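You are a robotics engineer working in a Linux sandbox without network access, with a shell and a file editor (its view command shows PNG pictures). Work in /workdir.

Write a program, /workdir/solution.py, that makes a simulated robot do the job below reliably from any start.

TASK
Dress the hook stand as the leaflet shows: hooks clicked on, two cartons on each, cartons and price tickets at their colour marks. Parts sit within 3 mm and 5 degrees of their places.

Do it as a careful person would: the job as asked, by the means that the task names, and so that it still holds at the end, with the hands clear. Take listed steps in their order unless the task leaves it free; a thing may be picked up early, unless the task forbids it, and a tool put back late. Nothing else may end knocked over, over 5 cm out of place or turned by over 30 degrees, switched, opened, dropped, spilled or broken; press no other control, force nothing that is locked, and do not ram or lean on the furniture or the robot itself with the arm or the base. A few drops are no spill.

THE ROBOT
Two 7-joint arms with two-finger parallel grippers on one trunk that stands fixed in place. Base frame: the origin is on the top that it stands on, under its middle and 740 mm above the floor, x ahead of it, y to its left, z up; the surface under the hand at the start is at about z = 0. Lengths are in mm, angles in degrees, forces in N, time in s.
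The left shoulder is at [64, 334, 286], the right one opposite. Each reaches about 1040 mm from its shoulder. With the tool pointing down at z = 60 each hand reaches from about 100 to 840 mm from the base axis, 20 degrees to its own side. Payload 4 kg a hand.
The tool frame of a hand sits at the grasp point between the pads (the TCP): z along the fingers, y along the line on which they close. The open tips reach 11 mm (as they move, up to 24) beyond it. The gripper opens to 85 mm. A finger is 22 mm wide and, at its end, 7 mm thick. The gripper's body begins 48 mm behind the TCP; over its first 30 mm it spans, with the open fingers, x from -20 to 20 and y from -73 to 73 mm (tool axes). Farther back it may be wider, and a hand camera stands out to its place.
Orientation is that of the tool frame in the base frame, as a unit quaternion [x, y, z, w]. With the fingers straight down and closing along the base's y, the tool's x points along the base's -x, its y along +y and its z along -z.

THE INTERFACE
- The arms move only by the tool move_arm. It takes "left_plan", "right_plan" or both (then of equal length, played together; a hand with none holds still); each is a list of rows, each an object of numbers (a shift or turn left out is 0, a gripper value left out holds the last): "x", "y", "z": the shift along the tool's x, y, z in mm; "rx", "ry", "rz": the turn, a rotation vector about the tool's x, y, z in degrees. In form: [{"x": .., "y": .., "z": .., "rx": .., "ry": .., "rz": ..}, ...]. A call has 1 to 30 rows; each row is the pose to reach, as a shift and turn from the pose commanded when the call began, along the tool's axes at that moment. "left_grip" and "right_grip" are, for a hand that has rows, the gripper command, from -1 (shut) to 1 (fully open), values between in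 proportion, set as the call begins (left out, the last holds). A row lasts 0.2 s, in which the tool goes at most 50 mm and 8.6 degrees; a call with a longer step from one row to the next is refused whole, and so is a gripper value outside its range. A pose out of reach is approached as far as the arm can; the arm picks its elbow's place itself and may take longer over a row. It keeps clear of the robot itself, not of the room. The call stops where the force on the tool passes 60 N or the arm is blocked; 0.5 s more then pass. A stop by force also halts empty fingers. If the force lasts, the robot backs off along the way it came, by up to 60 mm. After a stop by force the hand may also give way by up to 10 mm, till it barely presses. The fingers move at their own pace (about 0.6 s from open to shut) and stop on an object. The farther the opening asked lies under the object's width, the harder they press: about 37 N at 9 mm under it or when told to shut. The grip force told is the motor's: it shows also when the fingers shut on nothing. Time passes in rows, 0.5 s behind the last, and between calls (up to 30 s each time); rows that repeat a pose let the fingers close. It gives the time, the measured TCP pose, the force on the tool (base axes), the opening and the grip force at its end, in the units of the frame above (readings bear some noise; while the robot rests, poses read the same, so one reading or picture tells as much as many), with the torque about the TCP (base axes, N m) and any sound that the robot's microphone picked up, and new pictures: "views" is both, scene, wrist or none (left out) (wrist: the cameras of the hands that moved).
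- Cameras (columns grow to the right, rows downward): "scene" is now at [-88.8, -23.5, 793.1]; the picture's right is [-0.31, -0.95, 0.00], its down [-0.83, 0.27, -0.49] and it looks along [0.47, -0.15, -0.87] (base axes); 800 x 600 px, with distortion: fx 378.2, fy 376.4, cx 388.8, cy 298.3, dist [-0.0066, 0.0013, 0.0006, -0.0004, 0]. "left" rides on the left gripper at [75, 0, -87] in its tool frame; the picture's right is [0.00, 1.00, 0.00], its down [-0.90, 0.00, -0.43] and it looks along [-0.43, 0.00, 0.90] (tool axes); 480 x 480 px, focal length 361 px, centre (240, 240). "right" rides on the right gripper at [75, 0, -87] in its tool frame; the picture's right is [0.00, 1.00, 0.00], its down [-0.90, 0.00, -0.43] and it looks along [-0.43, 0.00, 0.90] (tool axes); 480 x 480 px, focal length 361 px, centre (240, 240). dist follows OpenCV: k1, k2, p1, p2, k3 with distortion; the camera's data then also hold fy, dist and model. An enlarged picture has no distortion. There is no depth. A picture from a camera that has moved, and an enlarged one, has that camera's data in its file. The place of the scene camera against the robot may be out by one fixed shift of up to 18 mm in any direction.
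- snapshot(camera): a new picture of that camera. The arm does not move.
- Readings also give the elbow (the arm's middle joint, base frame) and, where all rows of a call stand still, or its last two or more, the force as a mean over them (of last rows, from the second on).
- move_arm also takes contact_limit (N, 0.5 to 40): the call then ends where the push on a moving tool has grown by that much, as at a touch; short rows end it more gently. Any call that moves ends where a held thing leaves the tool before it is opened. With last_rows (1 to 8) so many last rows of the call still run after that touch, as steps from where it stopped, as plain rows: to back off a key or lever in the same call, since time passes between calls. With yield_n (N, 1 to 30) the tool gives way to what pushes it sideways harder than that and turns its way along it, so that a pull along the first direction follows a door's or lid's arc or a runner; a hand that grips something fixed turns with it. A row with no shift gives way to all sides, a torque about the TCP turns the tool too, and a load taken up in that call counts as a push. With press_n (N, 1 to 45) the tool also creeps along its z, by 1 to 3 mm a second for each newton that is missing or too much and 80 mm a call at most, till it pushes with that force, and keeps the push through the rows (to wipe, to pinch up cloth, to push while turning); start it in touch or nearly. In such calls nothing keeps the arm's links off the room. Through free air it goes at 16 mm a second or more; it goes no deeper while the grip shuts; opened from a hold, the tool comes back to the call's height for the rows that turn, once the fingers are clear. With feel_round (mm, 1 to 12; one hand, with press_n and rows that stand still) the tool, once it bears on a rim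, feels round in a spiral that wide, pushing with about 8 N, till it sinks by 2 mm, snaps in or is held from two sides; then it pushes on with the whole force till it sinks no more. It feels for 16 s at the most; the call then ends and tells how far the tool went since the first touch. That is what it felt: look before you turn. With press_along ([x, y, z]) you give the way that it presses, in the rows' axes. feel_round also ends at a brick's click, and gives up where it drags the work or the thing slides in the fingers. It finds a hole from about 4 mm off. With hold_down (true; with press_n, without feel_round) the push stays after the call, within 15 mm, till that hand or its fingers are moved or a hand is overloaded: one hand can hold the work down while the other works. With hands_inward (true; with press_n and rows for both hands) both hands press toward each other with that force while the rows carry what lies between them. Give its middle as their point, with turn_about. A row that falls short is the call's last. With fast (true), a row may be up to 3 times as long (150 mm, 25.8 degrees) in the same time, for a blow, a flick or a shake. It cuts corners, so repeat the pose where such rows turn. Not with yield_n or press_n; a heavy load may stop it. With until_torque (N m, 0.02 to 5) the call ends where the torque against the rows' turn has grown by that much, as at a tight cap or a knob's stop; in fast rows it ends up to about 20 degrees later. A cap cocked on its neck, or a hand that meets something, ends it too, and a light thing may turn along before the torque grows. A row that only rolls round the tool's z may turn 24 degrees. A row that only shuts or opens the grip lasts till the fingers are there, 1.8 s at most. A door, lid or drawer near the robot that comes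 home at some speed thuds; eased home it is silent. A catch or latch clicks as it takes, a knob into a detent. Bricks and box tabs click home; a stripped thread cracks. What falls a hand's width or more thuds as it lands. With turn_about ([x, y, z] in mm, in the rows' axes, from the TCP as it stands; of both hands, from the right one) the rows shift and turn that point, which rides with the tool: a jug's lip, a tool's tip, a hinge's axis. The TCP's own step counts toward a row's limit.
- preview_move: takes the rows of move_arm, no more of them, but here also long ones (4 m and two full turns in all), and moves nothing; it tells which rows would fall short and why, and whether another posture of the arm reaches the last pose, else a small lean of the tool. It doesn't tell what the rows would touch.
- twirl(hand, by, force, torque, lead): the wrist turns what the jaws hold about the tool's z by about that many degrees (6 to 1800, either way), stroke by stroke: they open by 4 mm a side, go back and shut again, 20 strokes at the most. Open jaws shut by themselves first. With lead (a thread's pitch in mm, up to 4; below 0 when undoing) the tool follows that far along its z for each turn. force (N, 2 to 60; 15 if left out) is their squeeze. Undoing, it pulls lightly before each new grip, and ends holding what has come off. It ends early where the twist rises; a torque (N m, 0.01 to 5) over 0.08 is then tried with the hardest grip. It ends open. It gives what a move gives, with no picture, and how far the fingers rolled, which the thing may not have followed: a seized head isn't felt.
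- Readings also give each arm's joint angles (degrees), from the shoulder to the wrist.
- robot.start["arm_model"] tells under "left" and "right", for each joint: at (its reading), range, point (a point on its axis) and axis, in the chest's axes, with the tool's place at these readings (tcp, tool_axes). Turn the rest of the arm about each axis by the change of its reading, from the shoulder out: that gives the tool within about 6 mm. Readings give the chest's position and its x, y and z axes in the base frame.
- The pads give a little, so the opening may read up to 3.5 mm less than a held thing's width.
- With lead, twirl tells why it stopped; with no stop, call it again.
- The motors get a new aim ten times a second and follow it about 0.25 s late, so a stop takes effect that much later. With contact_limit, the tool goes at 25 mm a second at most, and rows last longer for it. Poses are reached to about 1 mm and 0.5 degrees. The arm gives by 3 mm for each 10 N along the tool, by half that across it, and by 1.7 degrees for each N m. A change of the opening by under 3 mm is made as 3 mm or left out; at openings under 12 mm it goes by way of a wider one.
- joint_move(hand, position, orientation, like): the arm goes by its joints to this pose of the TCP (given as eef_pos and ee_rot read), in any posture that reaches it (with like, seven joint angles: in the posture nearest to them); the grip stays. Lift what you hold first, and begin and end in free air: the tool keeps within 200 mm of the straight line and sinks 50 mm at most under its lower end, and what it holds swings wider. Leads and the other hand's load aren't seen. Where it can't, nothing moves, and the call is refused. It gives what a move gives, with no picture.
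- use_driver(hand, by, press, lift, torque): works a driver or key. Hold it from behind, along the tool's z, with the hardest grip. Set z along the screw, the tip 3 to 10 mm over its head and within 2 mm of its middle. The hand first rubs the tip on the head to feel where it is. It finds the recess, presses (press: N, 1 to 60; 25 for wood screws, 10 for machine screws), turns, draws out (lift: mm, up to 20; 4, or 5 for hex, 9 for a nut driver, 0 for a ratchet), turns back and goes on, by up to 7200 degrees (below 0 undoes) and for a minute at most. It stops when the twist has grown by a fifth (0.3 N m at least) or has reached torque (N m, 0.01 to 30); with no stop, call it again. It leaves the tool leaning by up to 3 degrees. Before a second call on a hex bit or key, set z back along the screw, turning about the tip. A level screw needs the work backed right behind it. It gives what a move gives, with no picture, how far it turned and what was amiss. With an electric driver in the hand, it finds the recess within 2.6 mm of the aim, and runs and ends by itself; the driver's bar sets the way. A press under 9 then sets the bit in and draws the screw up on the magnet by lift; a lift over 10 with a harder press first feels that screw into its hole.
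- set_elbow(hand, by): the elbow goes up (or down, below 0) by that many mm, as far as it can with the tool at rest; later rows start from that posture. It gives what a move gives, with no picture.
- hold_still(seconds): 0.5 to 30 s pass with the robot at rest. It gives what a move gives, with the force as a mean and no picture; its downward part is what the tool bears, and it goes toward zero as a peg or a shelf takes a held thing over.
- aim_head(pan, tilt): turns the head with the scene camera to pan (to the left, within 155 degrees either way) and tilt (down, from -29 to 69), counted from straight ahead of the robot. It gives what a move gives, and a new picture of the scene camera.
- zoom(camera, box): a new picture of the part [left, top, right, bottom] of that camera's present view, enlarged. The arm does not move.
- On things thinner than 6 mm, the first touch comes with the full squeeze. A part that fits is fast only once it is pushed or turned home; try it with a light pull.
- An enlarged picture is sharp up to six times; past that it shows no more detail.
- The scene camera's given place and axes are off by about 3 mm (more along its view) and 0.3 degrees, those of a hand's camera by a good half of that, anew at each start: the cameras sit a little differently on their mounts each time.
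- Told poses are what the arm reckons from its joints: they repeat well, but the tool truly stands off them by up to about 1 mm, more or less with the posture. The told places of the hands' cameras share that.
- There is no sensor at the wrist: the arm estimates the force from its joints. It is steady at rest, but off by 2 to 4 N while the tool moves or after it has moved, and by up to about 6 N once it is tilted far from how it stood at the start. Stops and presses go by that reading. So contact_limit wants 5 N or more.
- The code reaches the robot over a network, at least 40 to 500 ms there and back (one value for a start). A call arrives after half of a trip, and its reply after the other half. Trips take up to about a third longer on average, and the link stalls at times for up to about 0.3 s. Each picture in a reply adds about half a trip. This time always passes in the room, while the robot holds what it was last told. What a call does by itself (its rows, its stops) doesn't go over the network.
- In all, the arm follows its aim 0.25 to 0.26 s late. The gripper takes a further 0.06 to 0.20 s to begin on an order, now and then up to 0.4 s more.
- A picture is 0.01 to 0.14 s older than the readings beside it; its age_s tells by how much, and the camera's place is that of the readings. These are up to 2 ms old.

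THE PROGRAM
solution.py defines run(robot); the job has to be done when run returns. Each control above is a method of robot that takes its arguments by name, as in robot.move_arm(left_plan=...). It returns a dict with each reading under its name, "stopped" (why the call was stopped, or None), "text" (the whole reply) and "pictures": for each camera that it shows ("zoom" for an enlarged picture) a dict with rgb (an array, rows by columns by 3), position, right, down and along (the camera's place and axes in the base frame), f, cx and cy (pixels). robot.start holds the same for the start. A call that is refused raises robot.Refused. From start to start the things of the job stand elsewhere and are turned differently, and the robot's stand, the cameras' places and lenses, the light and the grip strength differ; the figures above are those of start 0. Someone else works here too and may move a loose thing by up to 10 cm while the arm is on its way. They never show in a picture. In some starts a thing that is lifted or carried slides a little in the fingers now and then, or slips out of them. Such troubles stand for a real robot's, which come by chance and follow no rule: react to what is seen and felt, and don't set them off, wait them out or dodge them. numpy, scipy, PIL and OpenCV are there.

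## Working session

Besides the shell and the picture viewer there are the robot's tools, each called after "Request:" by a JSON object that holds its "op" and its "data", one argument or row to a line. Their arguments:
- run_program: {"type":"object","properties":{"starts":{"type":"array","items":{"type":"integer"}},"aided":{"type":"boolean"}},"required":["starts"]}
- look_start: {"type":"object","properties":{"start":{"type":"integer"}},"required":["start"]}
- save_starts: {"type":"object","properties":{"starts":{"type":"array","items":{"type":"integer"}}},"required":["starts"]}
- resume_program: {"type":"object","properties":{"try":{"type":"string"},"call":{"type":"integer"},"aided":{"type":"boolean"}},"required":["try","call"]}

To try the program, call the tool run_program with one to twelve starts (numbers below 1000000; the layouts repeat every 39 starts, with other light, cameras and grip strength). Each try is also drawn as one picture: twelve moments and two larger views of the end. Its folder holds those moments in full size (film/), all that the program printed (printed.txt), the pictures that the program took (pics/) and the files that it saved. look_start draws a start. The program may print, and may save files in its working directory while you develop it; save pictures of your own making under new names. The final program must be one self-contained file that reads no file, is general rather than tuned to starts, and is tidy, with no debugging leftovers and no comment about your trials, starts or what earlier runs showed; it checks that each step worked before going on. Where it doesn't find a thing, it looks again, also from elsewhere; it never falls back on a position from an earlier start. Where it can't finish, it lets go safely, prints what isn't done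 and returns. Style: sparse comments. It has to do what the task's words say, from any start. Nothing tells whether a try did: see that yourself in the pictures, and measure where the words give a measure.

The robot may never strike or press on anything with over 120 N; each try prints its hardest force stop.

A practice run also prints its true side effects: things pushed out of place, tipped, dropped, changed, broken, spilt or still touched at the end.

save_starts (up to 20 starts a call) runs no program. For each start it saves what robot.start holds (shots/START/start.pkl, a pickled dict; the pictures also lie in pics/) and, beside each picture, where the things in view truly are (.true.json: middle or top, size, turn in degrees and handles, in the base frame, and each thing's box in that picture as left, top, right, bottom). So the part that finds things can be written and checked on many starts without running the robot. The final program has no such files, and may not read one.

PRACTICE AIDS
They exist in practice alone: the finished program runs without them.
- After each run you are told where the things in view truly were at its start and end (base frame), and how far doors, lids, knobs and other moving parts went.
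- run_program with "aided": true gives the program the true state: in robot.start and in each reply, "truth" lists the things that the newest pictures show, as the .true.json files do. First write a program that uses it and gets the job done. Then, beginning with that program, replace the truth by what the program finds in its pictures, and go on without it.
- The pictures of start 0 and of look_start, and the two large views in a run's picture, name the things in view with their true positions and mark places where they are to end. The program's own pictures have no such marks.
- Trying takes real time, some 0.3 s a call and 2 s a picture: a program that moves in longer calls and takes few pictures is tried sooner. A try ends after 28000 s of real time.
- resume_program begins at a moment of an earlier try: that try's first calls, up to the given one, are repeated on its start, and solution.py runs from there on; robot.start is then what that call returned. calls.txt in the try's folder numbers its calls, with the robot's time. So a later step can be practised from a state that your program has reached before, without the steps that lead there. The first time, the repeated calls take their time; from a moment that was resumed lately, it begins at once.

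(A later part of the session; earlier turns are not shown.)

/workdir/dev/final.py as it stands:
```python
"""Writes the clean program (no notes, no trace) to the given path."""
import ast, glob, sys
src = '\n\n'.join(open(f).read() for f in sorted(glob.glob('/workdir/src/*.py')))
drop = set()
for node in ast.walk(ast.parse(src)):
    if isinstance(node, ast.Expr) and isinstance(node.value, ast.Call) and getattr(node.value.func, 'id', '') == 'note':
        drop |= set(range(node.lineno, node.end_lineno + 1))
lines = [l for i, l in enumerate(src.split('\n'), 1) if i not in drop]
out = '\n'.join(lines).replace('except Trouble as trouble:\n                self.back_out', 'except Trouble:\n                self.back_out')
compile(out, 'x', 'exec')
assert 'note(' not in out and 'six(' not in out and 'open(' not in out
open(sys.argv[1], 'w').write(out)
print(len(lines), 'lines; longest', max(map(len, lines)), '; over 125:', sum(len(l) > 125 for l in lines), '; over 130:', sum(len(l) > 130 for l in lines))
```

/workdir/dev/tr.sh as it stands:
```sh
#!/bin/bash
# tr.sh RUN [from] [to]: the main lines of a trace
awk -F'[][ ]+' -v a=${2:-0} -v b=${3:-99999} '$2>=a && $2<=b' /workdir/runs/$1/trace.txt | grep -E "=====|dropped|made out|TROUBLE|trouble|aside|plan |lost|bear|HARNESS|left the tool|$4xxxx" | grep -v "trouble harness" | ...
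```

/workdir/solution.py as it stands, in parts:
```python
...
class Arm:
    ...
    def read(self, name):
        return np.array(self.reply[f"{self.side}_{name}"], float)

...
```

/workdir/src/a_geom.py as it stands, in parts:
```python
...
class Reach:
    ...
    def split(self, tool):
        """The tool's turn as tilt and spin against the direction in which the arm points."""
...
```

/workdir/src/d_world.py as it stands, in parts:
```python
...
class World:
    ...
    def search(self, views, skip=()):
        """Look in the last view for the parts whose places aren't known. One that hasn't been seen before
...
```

Request:
{"op": "run_program", "data": {
  "starts": [88,89,90,91,92,93,94,95,96,97,98,99]
}}

```text
start 88: the program ran to its end; ended at 658 s after 384 calls; force stops 0; side effects: none; picture: runs/041_start88/film.png
truly, at the start (base frame, mm): plaster carton middle [313.0, -733.0, 49.0], turned -3.0 degrees; plaster carton middle [78.0, 104.0, 49.0], turned 3.0 degrees; plaster ticket middle [-10.0, -140.0, 27.0], turned 110.0 degrees; floss carton middle [201.0, 31.0, 49.0], turned 138.0 degrees; floss carton middle [115.0, -735.0, 49.0], turned -57.0 degrees; floss ticket middle [57.0, -115.0, 27.0], turned 110.0 degrees; bud carton middle [271.0, -667.0, 49.0], turned 80.0 degrees; bud carton middle [302.0, 52.0, 49.0], turned -91.0 degrees; bud ticket middle [-44.0, -152.0, 27.0], turned 110.0 degrees; hair tie carton middle [326.0, 129.0, 49.0], turned 99.0 degrees; hair tie carton middle [220.0, -747.0, 49.0], turned -32.0 degrees; hair tie ticket middle [23.0, -127.0, 27.0], turned 110.0 degrees; loop hook middle [307.0, -569.0, 11.0], turned 76.0 degrees; loop hook middle [63.0, -567.0, 11.0], turned 85.0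 degrees; loop hook middle [188.0, -609.0, 11.0], turned 124.0 degrees; loop hook middle [312.0, -46.0, 11.0], turned 88.0 degrees
truly, at the end (base frame, mm): plaster carton middle [183.0, -429.0, 116.0], turned -90.0 degrees; plaster carton middle [210.0, -429.0, 119.0], turned -90.0 degrees; plaster ticket middle [274.0, -429.0, 31.0], turned 90.0 degrees; floss carton middle [182.0, -343.0, 116.0], turned 90.0 degrees; floss carton middle [210.0, -343.0, 119.0], turned -90.0 degrees; floss ticket middle [273.0, -342.0, 31.0], turned 91.0 degrees; bud carton middle [210.0, -257.0, 119.0], turned 90.0 degrees; bud carton middle [182.0, -257.0, 116.0], turned 90.0 degrees; bud ticket middle [273.0, -257.0, 31.0], turned 91.0 degrees; hair tie carton middle [183.0, -171.0, 117.0], turned 90.0 degrees; hair tie carton middle [210.0, -170.0, 119.0], turned -90.0 degrees; hair tie ticket middle [273.0, -171.0, 31.0], turned -89.0 degrees; loop hook middle [194.0, -343.0, 165.0], turned 90.0 degrees; loop hook middle [194.0, -257.0, 165.0], turned 90.0 degrees; loop hook middle [194.0, -171.0, 165.0], turned 89.0 degrees; hook stand middle [205.0, -300.0, 90.0], turned 90.0 degrees
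The stand is dressed.
calls 384 clock 657.8 cpu 63

start 89: the program ran to its end; ended at 602 s after 310 calls; force stops 0; side effects: none; picture: runs/041_start89/film.png
truly, at the start (base frame, mm): plaster carton middle [346.0, -531.0, 49.0], turned 48.0 degrees; plaster carton middle [149.0, 214.0, 49.0], turned 77.0 degrees; plaster ticket middle [112.0, 112.0, 27.0], turned 79.0 degrees; floss carton middle [384.0, 90.0, 49.0], turned 7.0 degrees; floss carton middle [360.0, -643.0, 49.0], turned -155.0 degrees; floss ticket middle [183.0, 98.0, 27.0], turned 79.0 degrees; bud carton middle [271.0, -591.0, 49.0], turned -112.0 degrees; bud carton middle [298.0, 182.0, 49.0], turned 127.0 degrees; bud ticket middle [77.0, 119.0, 27.0], turned 79.0 degrees; hair tie carton middle [224.0, 320.0, 49.0], turned 25.0 degrees; hair tie ticket middle [148.0, 105.0, 27.0], turned 79.0 degrees; loop hook middle [381.0, -458.0, 11.0], turned 91.0 degrees; loop hook middle [234.0, -470.0, 11.0], turned 78.0 degrees; loop hook middle [68.0, -447.0, 11.0], turned 122.0 degrees; loop hook middle [291.0, 53.0, 11.0], turned 79.0 degrees; hook stand middle [255.0, -200.0, 90.0], turned 90.0 degrees
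truly, at the end (base frame, mm): plaster carton middle [232.0, -329.0, 116.0], turned 90.0 degrees; plaster carton middle [260.0, -329.0, 119.0], turned 90.0 degrees; plaster ticket middle [323.0, -329.0, 31.0], turned 90.0 degrees; floss carton middle [232.0, -243.0, 116.0], turned -90.0 degrees; floss carton middle [261.0, -243.0, 119.0], turned -90.0 degrees; floss ticket middle [323.0, -244.0, 31.0], turned 90.0 degrees; bud carton middle [232.0, -157.0, 116.0], turned -90.0 degrees; bud carton middle [260.0, -156.0, 119.0], turned 90.0 degrees; bud ticket middle [323.0, -157.0, 31.0], turned 90.0 degrees; hair tie carton middle [260.0, -71.0, 119.0], turned 90.0 degrees; hair tie carton middle [234.0, -72.0, 117.0], turned 90.0 degrees; hair tie ticket middle [323.0, -71.0, 31.0], turned 89.0 degrees; loop hook middle [244.0, -157.0, 165.0], turned 89.0 degrees; loop hook middle [244.0, -243.0, 165.0], turned 90.0 degrees; loop hook middle [244.0, -70.0, 165.0], turned 91.0 degrees; loop hook middle [244.0, -329.0, 165.0], turned 90.0 degrees
The stand is dressed.
calls 310 clock 602.0 cpu 43

start 90: the program ran to its end; ended at 657 s after 338 calls; force stops 0; side effects: none; picture: runs/041_start90/film.png
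truly, at the start (base frame, mm): plaster carton middle [339.0, -496.0, 49.0], turned 33.0 degrees; plaster carton middle [237.0, 156.0, 49.0], turned -25.0 degrees; plaster ticket middle [124.0, -42.0, 27.0], turned 96.0 degrees; floss carton middle [314.0, 45.0, 49.0], turned -113.0 degrees; floss carton middle [110.0, -755.0, 49.0], turned 58.0 degrees; floss ticket middle [196.0, -34.0, 27.0], turned 96.0 degrees; bud carton middle [254.0, -677.0, 49.0], turned -70.0 degrees; bud carton middle [245.0, 23.0, 49.0], turned 93.0 degrees; bud ticket middle [89.0, -46.0, 27.0], turned 96.0 degrees; hair tie carton middle [376.0, 111.0, 49.0], turned 121.0 degrees; hair tie carton middle [69.0, -557.0, 49.0], turned -113.0 degrees; hair tie ticket middle [160.0, -38.0, 27.0], turned 96.0 degrees; loop hook middle [308.0, -568.0, 11.0], turned 86.0 degrees; loop hook middle [81.0, -626.0, 11.0], turned 94.0 degrees; loop hook middle [286.0, -48.0, 11.0], turned 81.0 degrees; hook stand middle [205.0, -300.0, 90.0], turned 90.0 degrees
truly, at the end (base frame, mm): plaster carton middle [211.0, -429.0, 119.0], turned 90.0 degrees; plaster carton middle [183.0, -429.0, 117.0], turned -90.0 degrees; plaster ticket middle [273.0, -429.0, 31.0], turned 89.0 degrees; floss carton middle [182.0, -343.0, 116.0], turned 90.0 degrees; floss carton middle [210.0, -343.0, 119.0], turned -90.0 degrees; floss ticket middle [273.0, -344.0, 31.0], turned 89.0 degrees; bud carton middle [210.0, -257.0, 119.0], turned -90.0 degrees; bud carton middle [183.0, -256.0, 117.0], turned 90.0 degrees; bud ticket middle [273.0, -257.0, 31.0], turned 90.0 degrees; hair tie carton middle [183.0, -170.0, 117.0], turned 90.0 degrees; hair tie carton middle [211.0, -171.0, 119.0], turned -90.0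 degrees; hair tie ticket middle [273.0, -171.0, 31.0], turned 89.0 degrees; loop hook middle [194.0, -429.0, 165.0], turned 89.0 degrees; loop hook middle [194.0, -171.0, 165.0], turned 91.0 degrees; loop hook middle [194.0, -257.0, 165.0], turned 90.0 degrees; loop hook middle [194.0, -343.0, 165.0], turned 90.0 degrees
The stand is dressed.
calls 338 clock 657.1 cpu 78

start 91: the program ran to its end; ended at 528 s after 264 calls; force stops 0; side effects: none; picture: runs/041_start91/film.png
truly, at the start (base frame, mm): plaster carton middle [487.0, -595.0, 49.0], turned -26.0 degrees; plaster carton middle [446.0, 281.0, 49.0], turned -161.0 degrees; plaster ticket middle [240.0, 35.0, 27.0], turned 101.0 degrees; floss carton middle [460.0, 72.0, 49.0], turned 55.0 degrees; floss carton middle [419.0, -697.0, 49.0], turned 86.0 degrees; floss ticket middle [311.0, 49.0, 27.0], turned 101.0 degrees; bud carton middle [480.0, -688.0, 49.0], turned 16.0 degrees; bud carton middle [242.0, 160.0, 49.0], turned 58.0 degrees; bud ticket middle [205.0, 28.0, 27.0], turned 101.0 degrees; hair tie carton middle [461.0, 189.0, 49.0], turned 113.0 degrees; hair tie carton middle [375.0, -626.0, 49.0], turned 103.0 degrees; hair tie ticket middle [275.0, 42.0, 27.0], turned 101.0 degrees; loop hook middle [463.0, -529.0, 11.0], turned 95.0 degrees; loop hook middle [246.0, -480.0, 11.0], turned 82.0 degrees; loop hook middle [254.0, -577.0, 11.0], turned 123.0 degrees; loop hook middle [480.0, -20.0, 11.0], turned 89.0 degrees
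truly, at the end (base frame, mm): plaster carton middle [360.0, -379.0, 119.0], turned -90.0 degrees; plaster carton middle [332.0, -379.0, 116.0], turned -90.0 degrees; plaster ticket middle [423.0, -379.0, 31.0], turned 90.0 degrees; floss carton middle [361.0, -293.0, 119.0], turned -90.0 degrees; floss carton middle [333.0, -293.0, 117.0], turned 90.0 degrees; floss ticket middle [423.0, -293.0, 31.0], turned 90.0 degrees; bud carton middle [333.0, -207.0, 117.0], turned -90.0 degrees; bud carton middle [361.0, -206.0, 119.0], turned 90.0 degrees; bud ticket middle [423.0, -206.0, 31.0], turned 91.0 degrees; hair tie carton middle [334.0, -121.0, 117.0], turned -90.0 degrees; hair tie carton middle [360.0, -121.0, 119.0], turned 90.0 degrees; hair tie ticket middle [423.0, -120.0, 31.0], turned 91.0 degrees; loop hook middle [344.0, -121.0, 165.0], turned 90.0 degrees; loop hook middle [344.0, -293.0, 165.0], turned 90.0 degrees; loop hook middle [344.0, -379.0, 165.0], turned 90.0 degrees; loop hook middle [344.0, -207.0, 165.0], turned 91.0 degrees
The stand is dressed.
calls 264 clock 527.6 cpu 36

start 92: the program ran to its end; ended at 609 s after 294 calls; force stops 0; side effects: none; picture: runs/041_start92/film.png
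truly, at the start (base frame, mm): plaster carton middle [378.0, -560.0, 49.0], turned 166.0 degrees; plaster carton middle [259.0, 142.0, 49.0], turned 17.0 degrees; plaster ticket middle [164.0, 13.0, 27.0], turned 90.0 degrees; floss carton middle [425.0, 110.0, 49.0], turned 30.0 degrees; floss carton middle [202.0, -675.0, 49.0], turned -133.0 degrees; floss ticket middle [236.0, 14.0, 27.0], turned 90.0 degrees; bud carton middle [314.0, 21.0, 49.0], turned 86.0 degrees; bud ticket middle [128.0, 13.0, 27.0], turned 90.0 degrees; hair tie carton middle [457.0, 272.0, 49.0], turned -122.0 degrees; hair tie carton middle [401.0, -638.0, 49.0], turned -130.0 degrees; hair tie ticket middle [200.0, 14.0, 27.0], turned 90.0 degrees; loop hook middle [487.0, -542.0, 11.0], turned 106.0 degrees; loop hook middle [369.0, -505.0, 11.0], turned 79.0 degrees; loop hook middle [239.0, -529.0, 11.0], turned 108.0 degrees; loop hook middle [432.0, 9.0, 11.0], turned 64.0 degrees; hook stand middle [355.0, -250.0, 90.0], turned 90.0 degrees
truly, at the end (base frame, mm): plaster carton middle [361.0, -379.0, 119.0], turned 90.0 degrees; plaster carton middle [333.0, -378.0, 117.0], turned -90.0 degrees; plaster ticket middle [423.0, -379.0, 31.0], turned 90.0 degrees; floss carton middle [332.0, -293.0, 116.0], turned -90.0 degrees; floss carton middle [360.0, -293.0, 119.0], turned -90.0 degrees; floss ticket middle [423.0, -293.0, 31.0], turned 89.0 degrees; bud carton middle [360.0, -207.0, 119.0], turned -90.0 degrees; bud carton middle [333.0, -206.0, 117.0], turned 90.0 degrees; bud ticket middle [424.0, -207.0, 31.0], turned 90.0 degrees; hair tie carton middle [361.0, -121.0, 119.0], turned 90.0 degrees; hair tie carton middle [333.0, -120.0, 117.0], turned -90.0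 degrees; hair tie ticket middle [423.0, -121.0, 31.0], turned 90.0 degrees; loop hook middle [344.0, -207.0, 165.0], turned 89.0 degrees; loop hook middle [344.0, -120.0, 165.0], turned 91.0 degrees; loop hook middle [344.0, -379.0, 165.0], turned 89.0 degrees; loop hook middle [344.0, -293.0, 165.0], turned 90.0 degrees
The stand is dressed.
calls 294 clock 608.6 cpu 49

start 93: the program ran to its end; ended at 702 s after 333 calls; force stops 0; side effects: none; picture: runs/041_start93/film.png
truly, at the start (base frame, mm): plaster carton middle [348.0, -651.0, 49.0], turned -69.0 degrees; plaster carton middle [120.0, 139.0, 49.0], turned 94.0 degrees; plaster ticket middle [154.0, 48.0, 27.0], turned 98.0 degrees; floss carton middle [425.0, 52.0, 49.0], turned -96.0 degrees; floss carton middle [271.0, -802.0, 49.0], turned 106.0 degrees; floss ticket middle [226.0, 58.0, 27.0], turned 98.0 degrees; bud carton middle [293.0, 151.0, 49.0], turned -75.0 degrees; bud ticket middle [119.0, 43.0, 27.0], turned 98.0 degrees; hair tie carton middle [321.0, 316.0, 49.0], turned -47.0 degrees; hair tie carton middle [269.0, -621.0, 49.0], turned -94.0 degrees; hair tie ticket middle [190.0, 53.0, 27.0], turned 98.0 degrees; loop hook middle [381.0, -551.0, 11.0], turned 95.0 degrees; loop hook middle [103.0, -612.0, 11.0], turned 104.0 degrees; loop hook middle [344.0, 44.0, 11.0], turned 92.0 degrees; hook stand middle [255.0, -250.0, 90.0], turned 90.0 degrees
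truly, at the end (base frame, mm): plaster carton middle [233.0, -379.0, 117.0], turned -90.0 degrees; plaster carton middle [261.0, -380.0, 119.0], turned 90.0 degrees; plaster ticket middle [323.0, -379.0, 31.0], turned 89.0 degrees; floss carton middle [260.0, -293.0, 119.0], turned -90.0 degrees; floss carton middle [233.0, -293.0, 117.0], turned 90.0 degrees; floss ticket middle [323.0, -293.0, 31.0], turned 89.0 degrees; bud carton middle [233.0, -207.0, 117.0], turned -90.0 degrees; bud carton middle [260.0, -207.0, 119.0], turned -90.0 degrees; bud ticket middle [323.0, -207.0, 31.0], turned 89.0 degrees; hair tie carton middle [233.0, -120.0, 117.0], turned 90.0 degrees; hair tie carton middle [260.0, -121.0, 119.0], turned 90.0 degrees; hair tie ticket middle [323.0, -122.0, 31.0], turned 90.0 degrees; loop hook middle [244.0, -379.0, 165.0], turned 89.0 degrees; loop hook middle [244.0, -207.0, 165.0], turned 90.0 degrees; loop hook middle [244.0, -293.0, 165.0], turned 90.0 degrees; loop hook middle [244.0, -121.0, 165.0], turned 90.0 degrees
The stand is dressed.
calls 333 clock 701.2 cpu 44

start 94: the program ran to its end; ended at 585 s after 312 calls; force stops 0; side effects: none; picture: runs/041_start94/film.png
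truly, at the start (base frame, mm): plaster carton middle [384.0, -493.0, 49.0], turned -166.0 degrees; plaster carton middle [116.0, 232.0, 49.0], turned -80.0 degrees; plaster ticket middle [118.0, 83.0, 27.0], turned 110.0 degrees; floss carton middle [294.0, 225.0, 49.0], turned 55.0 degrees; floss carton middle [342.0, -629.0, 49.0], turned 31.0 degrees; floss ticket middle [186.0, 108.0, 27.0], turned 110.0 degrees; bud carton middle [410.0, -558.0, 49.0], turned -91.0 degrees; bud carton middle [255.0, 120.0, 49.0], turned 87.0 degrees; bud ticket middle [85.0, 71.0, 27.0], turned 110.0 degrees; hair tie carton middle [386.0, 264.0, 49.0], turned -41.0 degrees; hair tie carton middle [245.0, -532.0, 49.0], turned -19.0 degrees; hair tie ticket middle [152.0, 96.0, 27.0], turned 110.0 degrees; loop hook middle [369.0, -435.0, 11.0], turned 90.0 degrees; loop hook middle [258.0, -461.0, 11.0], turned 91.0 degrees; loop hook middle [86.0, -482.0, 11.0], turned 126.0 degrees; loop hook middle [347.0, 99.0, 11.0], turned 125.0 degrees
truly, at the end (base frame, mm): plaster carton middle [231.0, -329.0, 116.0], turned -90.0 degrees; plaster carton middle [259.0, -329.0, 119.0], turned -90.0 degrees; plaster ticket middle [323.0, -329.0, 31.0], turned 90.0 degrees; floss carton middle [260.0, -243.0, 119.0], turned -89.0 degrees; floss carton middle [232.0, -242.0, 116.0], turned 90.0 degrees; floss ticket middle [323.0, -244.0, 31.0], turned 90.0 degrees; bud carton middle [232.0, -157.0, 116.0], turned -90.0 degrees; bud carton middle [259.0, -157.0, 119.0], turned 90.0 degrees; bud ticket middle [323.0, -157.0, 31.0], turned 90.0 degrees; hair tie carton middle [259.0, -71.0, 119.0], turned 90.0 degrees; hair tie carton middle [232.0, -72.0, 116.0], turned 90.0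 degrees; hair tie ticket middle [323.0, -71.0, 31.0], turned 90.0 degrees; loop hook middle [244.0, -243.0, 165.0], turned 89.0 degrees; loop hook middle [244.0, -157.0, 165.0], turned 90.0 degrees; loop hook middle [244.0, -71.0, 165.0], turned 90.0 degrees; loop hook middle [244.0, -329.0, 165.0], turned 89.0 degrees
The stand is dressed.
calls 312 clock 584.5 cpu 52

start 95: the program ran to its end; ended at 572 s after 316 calls; force stops 0; side effects: none; picture: runs/041_start95/film.png
truly, at the start (base frame, mm): plaster carton middle [429.0, -623.0, 49.0], turned -24.0 degrees; plaster carton middle [198.0, 162.0, 49.0], turned -100.0 degrees; plaster ticket middle [106.0, -111.0, 27.0], turned 97.0 degrees; floss carton middle [446.0, 43.0, 49.0], turned 139.0 degrees; floss carton middle [210.0, -754.0, 49.0], turned -74.0 degrees; floss ticket middle [178.0, -102.0, 27.0], turned 97.0 degrees; bud carton middle [319.0, -763.0, 49.0], turned 129.0 degrees; bud carton middle [270.0, 217.0, 49.0], turned 152.0 degrees; bud ticket middle [70.0, -115.0, 27.0], turned 97.0 degrees; hair tie carton middle [343.0, 313.0, 49.0], turned -139.0 degrees; hair tie carton middle [431.0, -562.0, 49.0], turned 25.0 degrees; hair tie ticket middle [142.0, -106.0, 27.0], turned 97.0 degrees; loop hook middle [315.0, -570.0, 11.0], turned 82.0 degrees; loop hook middle [347.0, 40.0, 11.0], turned 61.0 degrees; hook stand middle [305.0, -250.0, 90.0], turned 90.0 degrees
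truly, at the end (base frame, mm): plaster carton middle [310.0, -378.0, 119.0], turned 90.0 degrees; plaster carton middle [282.0, -379.0, 116.0], turned -90.0 degrees; plaster ticket middle [373.0, -378.0, 31.0], turned 90.0 degrees; floss carton middle [282.0, -293.0, 116.0], turned 90.0 degrees; floss carton middle [311.0, -292.0, 119.0], turned -90.0 degrees; floss ticket middle [373.0, -292.0, 31.0], turned 90.0 degrees; bud carton middle [312.0, -207.0, 119.0], turned 90.0 degrees; bud carton middle [282.0, -207.0, 116.0], turned 90.0 degrees; bud ticket middle [373.0, -207.0, 31.0], turned 91.0 degrees; hair tie carton middle [283.0, -121.0, 117.0], turned -90.0 degrees; hair tie carton middle [311.0, -120.0, 119.0], turned 90.0 degrees; hair tie ticket middle [373.0, -120.0, 31.0], turned 91.0 degrees; loop hook middle [294.0, -121.0, 165.0], turned 90.0 degrees; loop hook middle [294.0, -207.0, 165.0], turned 91.0 degrees; loop hook middle [294.0, -292.0, 165.0], turned 91.0 degrees; loop hook middle [294.0, -378.0, 165.0], turned 91.0 degrees
The stand is dressed.
calls 316 clock 571.5 cpu 48

start 96: the program ran to its end; ended at 572 s after 293 calls; force stops 0; side effects: none; picture: runs/041_start96/film.png
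truly, at the start (base frame, mm): plaster carton middle [484.0, -582.0, 49.0], turned -112.0 degrees; plaster carton middle [254.0, 230.0, 49.0], turned -174.0 degrees; plaster ticket middle [170.0, 83.0, 27.0], turned 109.0 degrees; floss carton middle [474.0, 222.0, 49.0], turned -101.0 degrees; floss carton middle [239.0, -597.0, 49.0], turned 177.0 degrees; floss ticket middle [238.0, 107.0, 27.0], turned 109.0 degrees; bud carton middle [421.0, -698.0, 49.0], turned -109.0 degrees; bud carton middle [311.0, 52.0, 49.0], turned 30.0 degrees; bud ticket middle [136.0, 71.0, 27.0], turned 109.0 degrees; hair tie carton middle [318.0, 293.0, 49.0], turned -26.0 degrees; hair tie carton middle [310.0, -600.0, 49.0], turned 58.0 degrees; hair tie ticket middle [204.0, 95.0, 27.0], turned 109.0 degrees; loop hook middle [407.0, -503.0, 11.0], turned 86.0 degrees; loop hook middle [388.0, -433.0, 11.0], turned 98.0 degrees; loop hook middle [269.0, -485.0, 11.0], turned 97.0 degrees; loop hook middle [419.0, 49.0, 11.0], turned 88.0 degrees
truly, at the end (base frame, mm): plaster carton middle [332.0, -329.0, 116.0], turned -90.0 degrees; plaster carton middle [360.0, -328.0, 119.0], turned 90.0 degrees; plaster ticket middle [423.0, -328.0, 31.0], turned 91.0 degrees; floss carton middle [332.0, -243.0, 116.0], turned 90.0 degrees; floss carton middle [360.0, -243.0, 119.0], turned -90.0 degrees; floss ticket middle [423.0, -242.0, 31.0], turned 91.0 degrees; bud carton middle [332.0, -157.0, 116.0], turned -90.0 degrees; bud carton middle [361.0, -157.0, 119.0], turned -90.0 degrees; bud ticket middle [423.0, -157.0, 31.0], turned 91.0 degrees; hair tie carton middle [361.0, -70.0, 119.0], turned 90.0 degrees; hair tie carton middle [332.0, -71.0, 116.0], turned 90.0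 degrees; hair tie ticket middle [423.0, -71.0, 31.0], turned 91.0 degrees; loop hook middle [344.0, -329.0, 165.0], turned 90.0 degrees; loop hook middle [344.0, -71.0, 165.0], turned 89.0 degrees; loop hook middle [344.0, -242.0, 165.0], turned 91.0 degrees; loop hook middle [344.0, -157.0, 165.0], turned 90.0 degrees
The stand is dressed.
calls 293 clock 571.8 cpu 51

start 97: the program ran to its end; ended at 786 s after 414 calls; force stops 0; side effects: none; picture: runs/041_start97/film.png
truly, at the start (base frame, mm): plaster carton middle [357.0, -197.0, 49.0], turned -171.0 degrees; plaster carton middle [181.0, 671.0, 49.0], turned -94.0 degrees; plaster ticket middle [77.0, 507.0, 27.0], turned 67.0 degrees; floss carton middle [378.0, 564.0, 49.0], turned 79.0 degrees; floss carton middle [254.0, -307.0, 49.0], turned -64.0 degrees; floss ticket middle [143.0, 478.0, 27.0], turned 67.0 degrees; bud carton middle [365.0, -280.0, 49.0], turned 83.0 degrees; bud carton middle [244.0, 598.0, 49.0], turned 37.0 degrees; bud ticket middle [44.0, 521.0, 27.0], turned 67.0 degrees; hair tie carton middle [275.0, 686.0, 49.0], turned -134.0 degrees; hair tie carton middle [262.0, -212.0, 49.0], turned -141.0 degrees; hair tie ticket middle [110.0, 493.0, 27.0], turned 67.0 degrees; loop hook middle [293.0, -111.0, 11.0], turned 88.0 degrees; loop hook middle [138.0, -58.0, 11.0], turned 59.0 degrees; loop hook middle [125.0, -164.0, 11.0], turned 62.0 degrees; loop hook middle [279.0, 460.0, 11.0], turned 73.0 degrees
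truly, at the end (base frame, mm): plaster carton middle [211.0, 71.0, 119.0], turned 90.0 degrees; plaster carton middle [183.0, 72.0, 117.0], turned -89.0 degrees; plaster ticket middle [273.0, 71.0, 31.0], turned -89.0 degrees; floss carton middle [184.0, 157.0, 117.0], turned 90.0 degrees; floss carton middle [210.0, 157.0, 119.0], turned -90.0 degrees; floss ticket middle [273.0, 157.0, 31.0], turned -90.0 degrees; bud carton middle [210.0, 242.0, 119.0], turned -90.0 degrees; bud carton middle [182.0, 243.0, 116.0], turned -90.0 degrees; bud ticket middle [273.0, 242.0, 31.0], turned -89.0 degrees; hair tie carton middle [183.0, 329.0, 117.0], turned 90.0 degrees; hair tie carton middle [212.0, 329.0, 119.0], turned 90.0 degrees; hair tie ticket middle [273.0, 329.0, 31.0], turned -91.0 degrees; loop hook middle [194.0, 329.0, 165.0], turned 90.0 degrees; loop hook middle [194.0, 157.0, 165.0], turned 90.0 degrees; loop hook middle [194.0, 243.0, 165.0], turned 90.0 degrees; loop hook middle [194.0, 71.0, 165.0], turned 90.0 degrees
The stand is dressed.
calls 414 clock 786.2 cpu 83

start 98: the program ran to its end; ended at 1014 s after 485 calls; force stops 0; side effects: none; picture: runs/041_start98/film.png
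truly, at the start (base frame, mm): plaster carton middle [340.0, -657.0, 49.0], turned 28.0 degrees; plaster carton middle [294.0, 109.0, 49.0], turned -175.0 degrees; plaster ticket middle [16.0, -118.0, 27.0], turned 69.0 degrees; floss carton middle [350.0, 44.0, 49.0], turned 101.0 degrees; floss carton middle [163.0, -779.0, 49.0], turned 152.0 degrees; floss ticket middle [83.0, -145.0, 27.0], turned 69.0 degrees; bud carton middle [364.0, -783.0, 49.0], turned 55.0 degrees; bud carton middle [164.0, 43.0, 49.0], turned 112.0 degrees; bud ticket middle [-17.0, -105.0, 27.0], turned 69.0 degrees; hair tie carton middle [381.0, 165.0, 49.0], turned -86.0 degrees; hair tie ticket middle [50.0, -131.0, 27.0], turned 69.0 degrees; loop hook middle [359.0, -528.0, 11.0], turned 95.0 degrees; loop hook middle [218.0, -559.0, 11.0], turned 62.0 degrees; loop hook middle [77.0, -607.0, 11.0], turned 112.0 degrees; loop hook middle [252.0, -46.0, 11.0], turned 120.0 degrees
truly, at the end (base frame, mm): plaster carton middle [233.0, -429.0, 117.0], turned 90.0 degrees; plaster carton middle [261.0, -429.0, 119.0], turned 90.0 degrees; plaster ticket middle [323.0, -428.0, 31.0], turned -90.0 degrees; floss carton middle [261.0, -343.0, 119.0], turned 90.0 degrees; floss carton middle [232.0, -343.0, 116.0], turned 90.0 degrees; floss ticket middle [323.0, -342.0, 31.0], turned -91.0 degrees; bud carton middle [232.0, -257.0, 116.0], turned 90.0 degrees; bud carton middle [262.0, -257.0, 119.0], turned 90.0 degrees; bud ticket middle [324.0, -256.0, 31.0], turned -90.0 degrees; hair tie carton middle [261.0, -171.0, 119.0], turned 90.0 degrees; hair tie carton middle [233.0, -170.0, 117.0], turned 90.0 degrees; hair tie ticket middle [323.0, -171.0, 31.0], turned 90.0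 degrees; loop hook middle [244.0, -429.0, 165.0], turned 90.0 degrees; loop hook middle [244.0, -256.0, 165.0], turned 91.0 degrees; loop hook middle [244.0, -172.0, 165.0], turned 89.0 degrees; loop hook middle [244.0, -343.0, 165.0], turned 90.0 degrees
The stand is dressed.
calls 485 clock 1013.5 cpu 79

start 99: the program ran to its end; ended at 571 s after 317 calls; force stops 0; side effects: none; picture: runs/041_start99/film.png
truly, at the start (base frame, mm): plaster carton middle [384.0, -610.0, 49.0], turned -68.0 degrees; plaster carton middle [214.0, 208.0, 49.0], turned 79.0 degrees; plaster ticket middle [133.0, 20.0, 27.0], turned 100.0 degrees; floss carton middle [349.0, 130.0, 49.0], turned -77.0 degrees; floss ticket middle [204.0, 33.0, 27.0], turned 100.0 degrees; bud carton middle [338.0, -737.0, 49.0], turned -70.0 degrees; bud carton middle [257.0, 134.0, 49.0], turned -110.0 degrees; bud ticket middle [98.0, 13.0, 27.0], turned 100.0 degrees; hair tie carton middle [385.0, 206.0, 49.0], turned 72.0 degrees; hair tie carton middle [285.0, -544.0, 49.0], turned -1.0 degrees; hair tie ticket middle [169.0, 26.0, 27.0], turned 100.0 degrees; loop hook middle [377.0, -495.0, 11.0], turned 106.0 degrees; loop hook middle [102.0, -612.0, 11.0], turned 98.0 degrees; loop hook middle [324.0, -6.0, 11.0], turned 88.0 degrees; hook stand middle [255.0, -250.0, 90.0], turned 90.0 degrees
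truly, at the end (base frame, mm): plaster carton middle [260.0, -379.0, 119.0], turned -90.0 degrees; plaster carton middle [233.0, -379.0, 117.0], turned 90.0 degrees; plaster ticket middle [323.0, -378.0, 31.0], turned 90.0 degrees; floss carton middle [232.0, -293.0, 116.0], turned 90.0 degrees; floss carton middle [260.0, -292.0, 119.0], turned 90.0 degrees; floss ticket middle [323.0, -293.0, 31.0], turned 90.0 degrees; bud carton middle [260.0, -206.0, 119.0], turned -90.0 degrees; bud carton middle [233.0, -207.0, 117.0], turned 90.0 degrees; bud ticket middle [323.0, -207.0, 31.0], turned 90.0 degrees; hair tie carton middle [233.0, -121.0, 117.0], turned -90.0 degrees; hair tie carton middle [260.0, -121.0, 119.0], turned 90.0 degrees; hair tie ticket middle [323.0, -120.0, 31.0], turned 91.0 degrees; loop hook middle [244.0, -293.0, 165.0], turned 90.0 degrees; loop hook middle [244.0, -379.0, 165.0], turned 90.0 degrees; loop hook middle [244.0, -121.0, 165.0], turned 91.0 degrees; loop hook middle [244.0, -207.0, 165.0], turned 90.0 degrees
The stand is dressed.
calls 317 clock 570.9 cpu 43
```

```bash
cd /workdir && for s in 88 90 92 93 97 98; do echo "--- $s"; dev/tr.sh 041_start$s | grep -v "=====\|plan fit\|trouble the held\|! the held" | cut -c1-130 | head -30; done; grep -l STOPPED runs/04[01]_*/trace.txt
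```

```text
--- 88
[188  323.3] plan shift red [79.2, 104.0, -0.2, 94.0, -0.2, -0.2] 2.0 [90.0, -4.0, 180.0] (44, 2) [180.0, 100.0, 0.0, -0.1, 0.0, 0
[287  498.1] plan shift green [56.9, -115.1, 7.7, 20.6, 2.9, -0.3] -2.3 [-180.0, -12.0, -180.0] (72, 2) [260.0, 20.0, 0.0, -0.1, 0
--- 90
[ 60  126.3] plan shift metal [42.3, -627.2, 0.5, 3.3, 4.9, 0.4] 2.0 [-90.0, 4.0, 180.0] (36.3, 2) [189.2, -820.0, 0.6, -0.1, 5.0,
[ 94  191.0] plan shift metal [128.7, -547.6, 0.4, 12.9, 5.3, 0.5] 2.0 [-90.0, 16.0, 180.0] (36.3, 2) [189.2, -819.9, 0.6, -0.1, 5
--- 92
[201  422.1] plan shift yellow [456.1, 274.8, -0.2, 148.7, -0.2, -0.3] 2.0 [-90.0, -8.0, 180.0] (44, 2) [340.0, 140.0, 0.0, 0.2, 0
--- 93
--- 97
--- 98
[ 73  167.6] TROUBLE the held thing left the tool
[ 75  171.7] dropped [ 182. -540.    0.]
[ 86  194.7]   made out 284 metal [180.0, -540.8, 0.6, -29.2, 4.4, -1.0]
[318  675.4] trouble the ticket caught on its slot
[334  702.2] trouble the ticket caught on its slot
[343  719.5] plan shift blue [-17.1, -106.3, 7.5, 158.9, -0.1, -0.2] -3.4 [0.0, 8.0, 180.0] (66, 2) [220.0, 60.0, 0.0, 0.1, 0.0, 0
[385  803.0] TROUBLE there is no room for the hand
[410  846.5] trouble the ticket caught on its slot
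[415  855.6] dropped [ 321. -171.    0.]
[436  895.7]   made out 176 yellow [323.3, -169.7, 26.5, 179.7, -69.9, -179.8]
[436  895.7] plan shift yellow [323.3, -169.7, 26.5, 179.7, -69.9, -179.8] -8.0 [180.0, 45.0, -0.0] (72, 2) [317.2, 12.0, 1.5, -24
[444  918.3] TROUBLE the held thing left the tool
[445  920.5] dropped [365. -67.   0.]
[464  964.2]   made out 176 yellow [199.1, 267.9, 1.7, 157.9, -89.3, -20.9]
```

View /workdir/runs/041_start98/film.png

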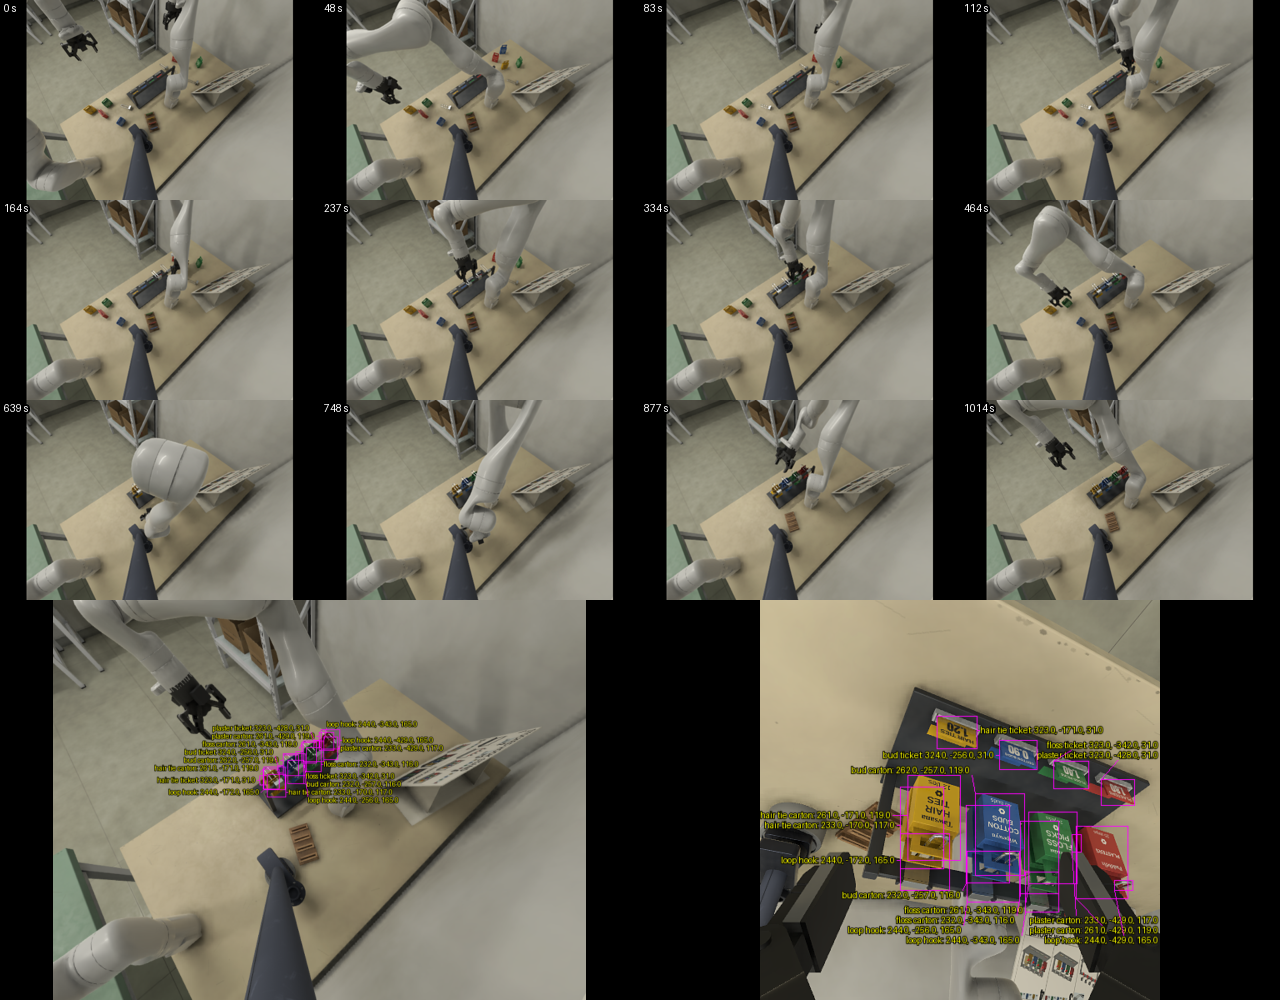

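```bash
cd /workdir && awk -F'[][ ]+' '$2>=300 && $2<=416' runs/041_start98/trace.txt | grep -E "=====|slot|line up|load|trouble|off|stand|gap" | cut -c1-140; echo; awk -F'[][ ]+' '$2>=283 && $2<=302' runs/040_start87/trace.txt | grep -E "=====|slot|line up|load|trouble|off|gap" | cut -c1-140
```

```text
[307  656.5]   load True [-0.1, -0.0, -0.1, 0.0, 0.1, -0.1] [ 0.97 61.    0.78] 1
[307  656.5] stand [203.9, -300.4, 0.4, 0.1, -0.0, -0.0] [  0.96 386.     0.99] 0 47.0
[308  659.5] stand [204.0, -300.3, 0.0, 0.1, -0.1, 0.0] [  0.89 254.     1.  ] 0 24.0
[308  659.5]   line up [0.4, 0.1, 0.5, 0.1, -0.1, 0.1] 0.6
[309  661.9]   slot -0.8 8.3 [-0.3  0.1  1.1]
[311  665.0]   slot -1.6 8.5 [1.7 0.9 0.8]
[313  668.1]   slot 0.0 8.1 [ 0.4 -0.7  1.3]
[315  671.2]   slot -2.4 10.1 [ 0.1 -0.1  0.4]
[317  674.3]   slot 0.8 7.1 [-0.7 -0.1 -0.1]
[318  675.4] trouble the ticket caught on its slot
[323  683.6]   load False [-0.2, -0.0, -0.0, 0.7, 0.5, -0.2] [ 0.97 62.    0.77] 1
[323  683.6] stand [203.9, -300.2, 0.4, 0.1, -0.0, -0.0] [  0.96 393.     0.99] 0 47.0
[324  686.5] stand [203.8, -300.2, 0.2, 0.0, -0.0, 0.0] [  0.88 254.     1.  ] 0 24.0
[324  686.5]   line up [-0.5, 0.5, 0.0, 0.5, 0.1, -0.0] 0.8
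[325  688.8]   slot -0.8 8.6 [ 0.8 -0.1  1.4]
[327  691.9]   slot -1.6 10.1 [0.4 0.2 0.7]
[329  695.0]   slot 0.0 8.8 [-0.8 -0.2  0.9]
[331  698.0]   slot -2.4 9.9 [0.4 1.2 1.2]
[333  701.1]   slot 0.8 8.8 [-0.4  0.8  0.1]
[334  702.2] trouble the ticket caught on its slot
[339  710.4]   load False [-0.0, 0.0, -0.0, 0.2, -0.1, -0.1] [ 0.98 62.    0.78] 1
[339  710.4] stand [204.2, -300.2, 0.2, 0.1, -0.0, -0.0] [  0.97 403.     0.99] 0 48.0
[340  713.3] stand [204.0, -300.3, 0.1, 0.0, -0.1, 0.0] [  0.88 252.     1.  ] 0 24.0
[340  713.3]   line up [0.7, -0.2, -0.5, -0.0, -0.0, -0.1] 0.9
[341  715.5]   slot -0.8 0.3 [ 1.3  0.7 -1.3]
[343  719.5] stand [204.0, -300.5, 0.1, 0.1, -0.0, 0.0] [  0.96 393.     1.  ] 0 18.0
[343  719.5]   off [-0.2  0.6 -0.7] 0.7
[343  719.5] ===== blue ticket
[354  743.7]   gap 49.9 30.8
[356  747.1]   load False [-1.2, 0.1, -0.9, -1.0, 0.5, 1.1] [ 1.   78.    0.78] 1
[360  755.0]   load True [0.0, 0.0, -0.0, -0.0, 0.0, -0.0] [ 0.99 78.    0.86] 1
[369  774.0]   gap 49.9 30.9
[371  777.4]   load False [-0.7, -0.2, -4.8, -0.0, 0.9, 0.2] [ 0.97 77.    0.74] 1
[373  781.0]   load True [0.1, 0.0, -0.0, -0.0, -0.1, 0.0] [ 0.97 61.    0.89] 1
[373  781.0] stand [204.4, -300.2, 0.2, 0.1, -0.0, 0.0] [  0.96 415.     0.99] 0 52.0
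[374  783.9] stand [204.3, -300.2, 0.2, 0.0, -0.1, 0.0] [  0.95 304.     0.99] 0 25.0
[374  783.9]   line up [-1.1, 0.5, 0.3, -0.0, -0.0, 0.1] 1.3
[375  786.1]   slot -0.8 -0.2 [ 0.9  0.1 -0.4]
[377  790.4] stand [204.1, -300.2, 0.1, 0.0, -0.0, 0.1] [  0.98 403.     1.  ] 0 20.0
[377  790.4]   off [ 0.   0.4 -0.9] 0.2
[377  790.4] ===== yellow ticket
[386  805.3] ===== yellow ticket
[391  814.9]   gap 49.9 30.9
[393  818.3]   load False [0.8, -0.3, -0.4, -0.8, 0.6, 0.4] [ 1.   66.    0.91] 1
[399  827.3]   load False [-0.3, 0.1, -1.8, -0.4, 0.5, 0.4] [ 0.97 61.    0.91] 1
[399  827.3] stand [204.1, -300.4, 0.1, 0.1, -0.0, 0.0] [  0.91 496.     0.96] 0 42.0
[400  830.2] stand [204.2, -300.7, 0.1, 0.1, -0.1, 0.0] [  0.94 236.     0.95] 0 4.0
[400  830.2]   line up [-1.5, 0.5, 0.4, -0.3, 0.2, -0.0] 1.8
[401  832.5]   slot -0.8 6.2 [ 0.3  0.9 -2.8]
[403  835.7]   slot -1.6 6.0 [ 0.9 -0.3 -4.5]
[405  838.9]   slot 0.0 5.9 [ 1.3 -0.1 -4. ]
[407  842.1]   slot -2.4 6.1 [ 1.3  1.  -3.6]
[409  845.4]   slot 0.8 6.6 [ 0.2 -0.3 -0.9]
[410  846.5] trouble the ticket caught on its slot

[284  582.2]   load False [0.0, -0.0, -3.8, 0.7, -0.1, -0.2] [ 1.   63.    0.84] 1
[285  584.9]   line up [-0.3, 0.5, -0.0, 0.2, -0.1, 0.0] 0.6
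[286  587.0]   slot -0.8 7.4 [ 1.3 -0.6 -1.3]
[288  589.8]   slot -1.6 7.6 [ 1.5 -2.3  0.4]
[290  592.6]   slot 0.0 7.8 [ 0.2 -0.3 -1.7]
[292  595.3]   slot -2.4 10.1 [ 2.4 -1.9 -0.1]
[294  598.1]   slot 0.8 7.1 [ 2.7 -2.5  0.5]
[295  599.0] trouble the ticket caught on its slot
[300  606.3]   load False [0.0, -0.0, 0.0, 0.2, 0.1, 0.0] [ 1.   63.    0.84] 1
[301  608.9]   line up [-1.2, -0.5, -0.0, -0.0, 0.1, 0.1] 1.3
[302  610.9]   slot -0.8 0.0 [ 1.3 -0.7  1.9]
```

```bash
cd /workdir && python3 - <<'EOF'
import glob,re,collections
first=collections.Counter(); n=0; per=collections.Counter()
for f in sorted(glob.glob('runs/0[34][0-9]_*/trace.txt')):
    if int(f.split('/')[1][:3])<37: continue
    seq=[]
    for l in open(f):
        m=re.search(r'slot (-?[\d.]+) (-?[\d.]+)',l)
        if m:
            seq.append((float(m[1]),float(m[2])))
            if seq[-1][1]<3: first[seq[-1][0]]+=1; seq=[]
            elif len(seq)==5: first['fail']+=1; per[f.split('/')[1]]+=1; seq=[]
print(first,per)
EOF
```

```text
Counter({-0.8: 223, 'fail': 8, -1.6: 5, -2.4: 4}) Counter({'041_start98': 3, '037_start58': 2, '038_start49': 2, '040_start87': 1})
```

```bash
cd /workdir && cat runs/038_start52/printed.txt runs/039_start73/printed.txt; tail -3 runs/038_start52/trace.txt | cut -c1-200; grep -c "=====" runs/038_start52/trace.txt; dev/tr.sh 038_start52 | cut -c1-140 | sed -n '1,26p'
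```

```text
Stopped: the hook at the yellow mark can't be fitted.
Not done: hook at the yellow mark, back red carton, back green carton, back blue carton, back yellow carton, front red carton, front green carton, front blue carton, front yellow carton, red ticket, green ticket, blue ticket, yellow ticket.
calls 648 clock 1194.4 cpu 156
Stopped: the front blue carton can't be fitted.
Not done: front blue carton, red ticket, green ticket, blue ticket, yellow ticket.
calls 510 clock 1152.8 cpu 147
[647 1192.4] travel 1 [352.6, -962.9, 339.1, -65.1, -15.5, -179.7] [2.  0.4] [-58.  47.  29.  32. -24.  88.   8.]
[647 1192.4] sweep [ 340. -940.   20.] 15
[647 1192.4] TROUBLE the part can't be found
17
[ 18   46.5] ===== hook at the red mark
[ 18   46.5] plan fit metal [218.8, -599.7, 0.0, 33.4, 4.9, 0.2] 24.0 [0.0, 20.0, 180.0] (52, 2) None
[ 36   76.9] ===== hook at the green mark
[ 36   76.9] plan fit metal [204.7, -474.7, 1.0, -7.7, 5.1, -0.2] 24.0 [0.0, 20.0, 180.0] (52, 2) None
[ 52  102.6] ===== hook at the blue mark
[ 52  102.6] plan fit metal [437.7, -19.9, 0.1, -0.5, 5.0, -0.1] 22.0 [0.0, 30.0, 180.0] (52, 2) None
[ 68  130.0] ===== hook at the yellow mark
[ 68  130.0] plan fit metal [421.8, -533.0, 1.5, 5.0, 5.6, 0.4] 20.5 [0.0, 2.5, 180.0] (52, 2) None
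[ 76  144.3]   ! the held thing left the tool ['heard: thud, thud']
[ 76  144.3] trouble the held thing left the tool
[ 77  146.0] dropped [ 369. -333.    0.]
[ 77  146.0] ===== hook at the yellow mark
[125  242.3] TROUBLE the part can't be found
[126  244.3] ===== hook at the yellow mark
[179  334.6] TROUBLE the part can't be found
[180  337.1] ===== hook at the yellow mark
[232  430.3] TROUBLE the part can't be found
[233  432.3] ===== hook at the yellow mark
[262  492.8] TROUBLE the part can't be found
[263  494.7] ===== hook at the yellow mark
[296  554.4] TROUBLE the part can't be found
[297  556.2] ===== hook at the yellow mark
[389  711.4] TROUBLE the part can't be found
[390  713.3] ===== hook at the yellow mark
[431  790.0] TROUBLE the part can't be found
[432  792.0] ===== hook at the yellow mark
```

```bash
cd /workdir && cp solution.py dev/bak/solution_dev_1310.py && cp -r src dev/bak/src_1310 && python3 dev/final.py solution.py && python3 dev/lint.py solution.py | tail -2 && grep -niE "debug|trace|pickle|truth|trial|start [0-9]|runs/|TODO|print\(" solution.py; sed -n 1,30p solution.py; tail -16 solution.py; md5sum solution.py; python3 - <<'EOF'
import re
s=open('/workdir/solution.py').read()
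print('triple blank', len(re.findall(r'\n\n\n\n',s)), 'trailing ws', len(re.findall(r'[ \t]+\n',s)))
EOF
```

```text
2505 lines; longest 120 ; over 125: 0 ; over 130: 0
unused attrs set()
88 docstrings of 267
74:    cosine = (np.trace(A[:3, :3].T @ B[:3, :3]) - 1) / 2
709:def same_print(old, new, face):
1964:            self.retrace()
2092:    def retrace(self):
2103:                self.retrace()
2201:        self.retrace()
2216:        self.retrace()
2236:        return same_print(self.glimpse[0], self.arm.view, self.load.shape.drawn.at(self.glimpse[1])[0])
2332:            self.retrace()
2500:        print(f"Stopped: {trouble}.")
2504:    print(f"Not done: {', '.join(undone)}." if undone else "The stand is dressed.")
"""Dress the hook stand in the leaflet's order: hooks, back cartons, front cartons, tickets.

Lengths are in mm and angles in degrees; poses are 4 x 4 matrices in the base frame.
"""
import contextlib
import copy
import functools
import itertools
import math
import re
from collections import Counter, namedtuple

import cv2
import numpy as np
from scipy import ndimage
from scipy.spatial.transform import Rotation


class Trouble(Exception):
    """A step did not work out; the caller looks again and plans anew."""


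class OutOfReach(Trouble):
    """The arm would not get along these rows, and hasn't begun them."""


# ---------------------------------------------------------------- geometry

def pose(x=0.0, y=0.0, z=0.0, yaw=0.0, pitch=0.0, roll=0.0):
    a, b, c = math.radians(yaw), math.radians(pitch), math.radians(roll)
            views = self.look_over(ys, distance) if doubted else []
            for part, job in doubted if views else ():
                self.accept(part, job, views)


def run(robot):
    dresser = None
    try:
        dresser = Dresser(robot)
        dresser.dress()
    except Exception as trouble:
        print(f"Stopped: {trouble}.")
    if dresser:
        dresser.stand_clear()
    undone = [job.name for job in dresser.left()] if dresser and dresser.jobs else ["all of it"]
    print(f"Not done: {', '.join(undone)}." if undone else "The stand is dressed.")
cef56c907df4915648d3e721b0d57608  solution.py
triple blank 0 trailing ws 0
```

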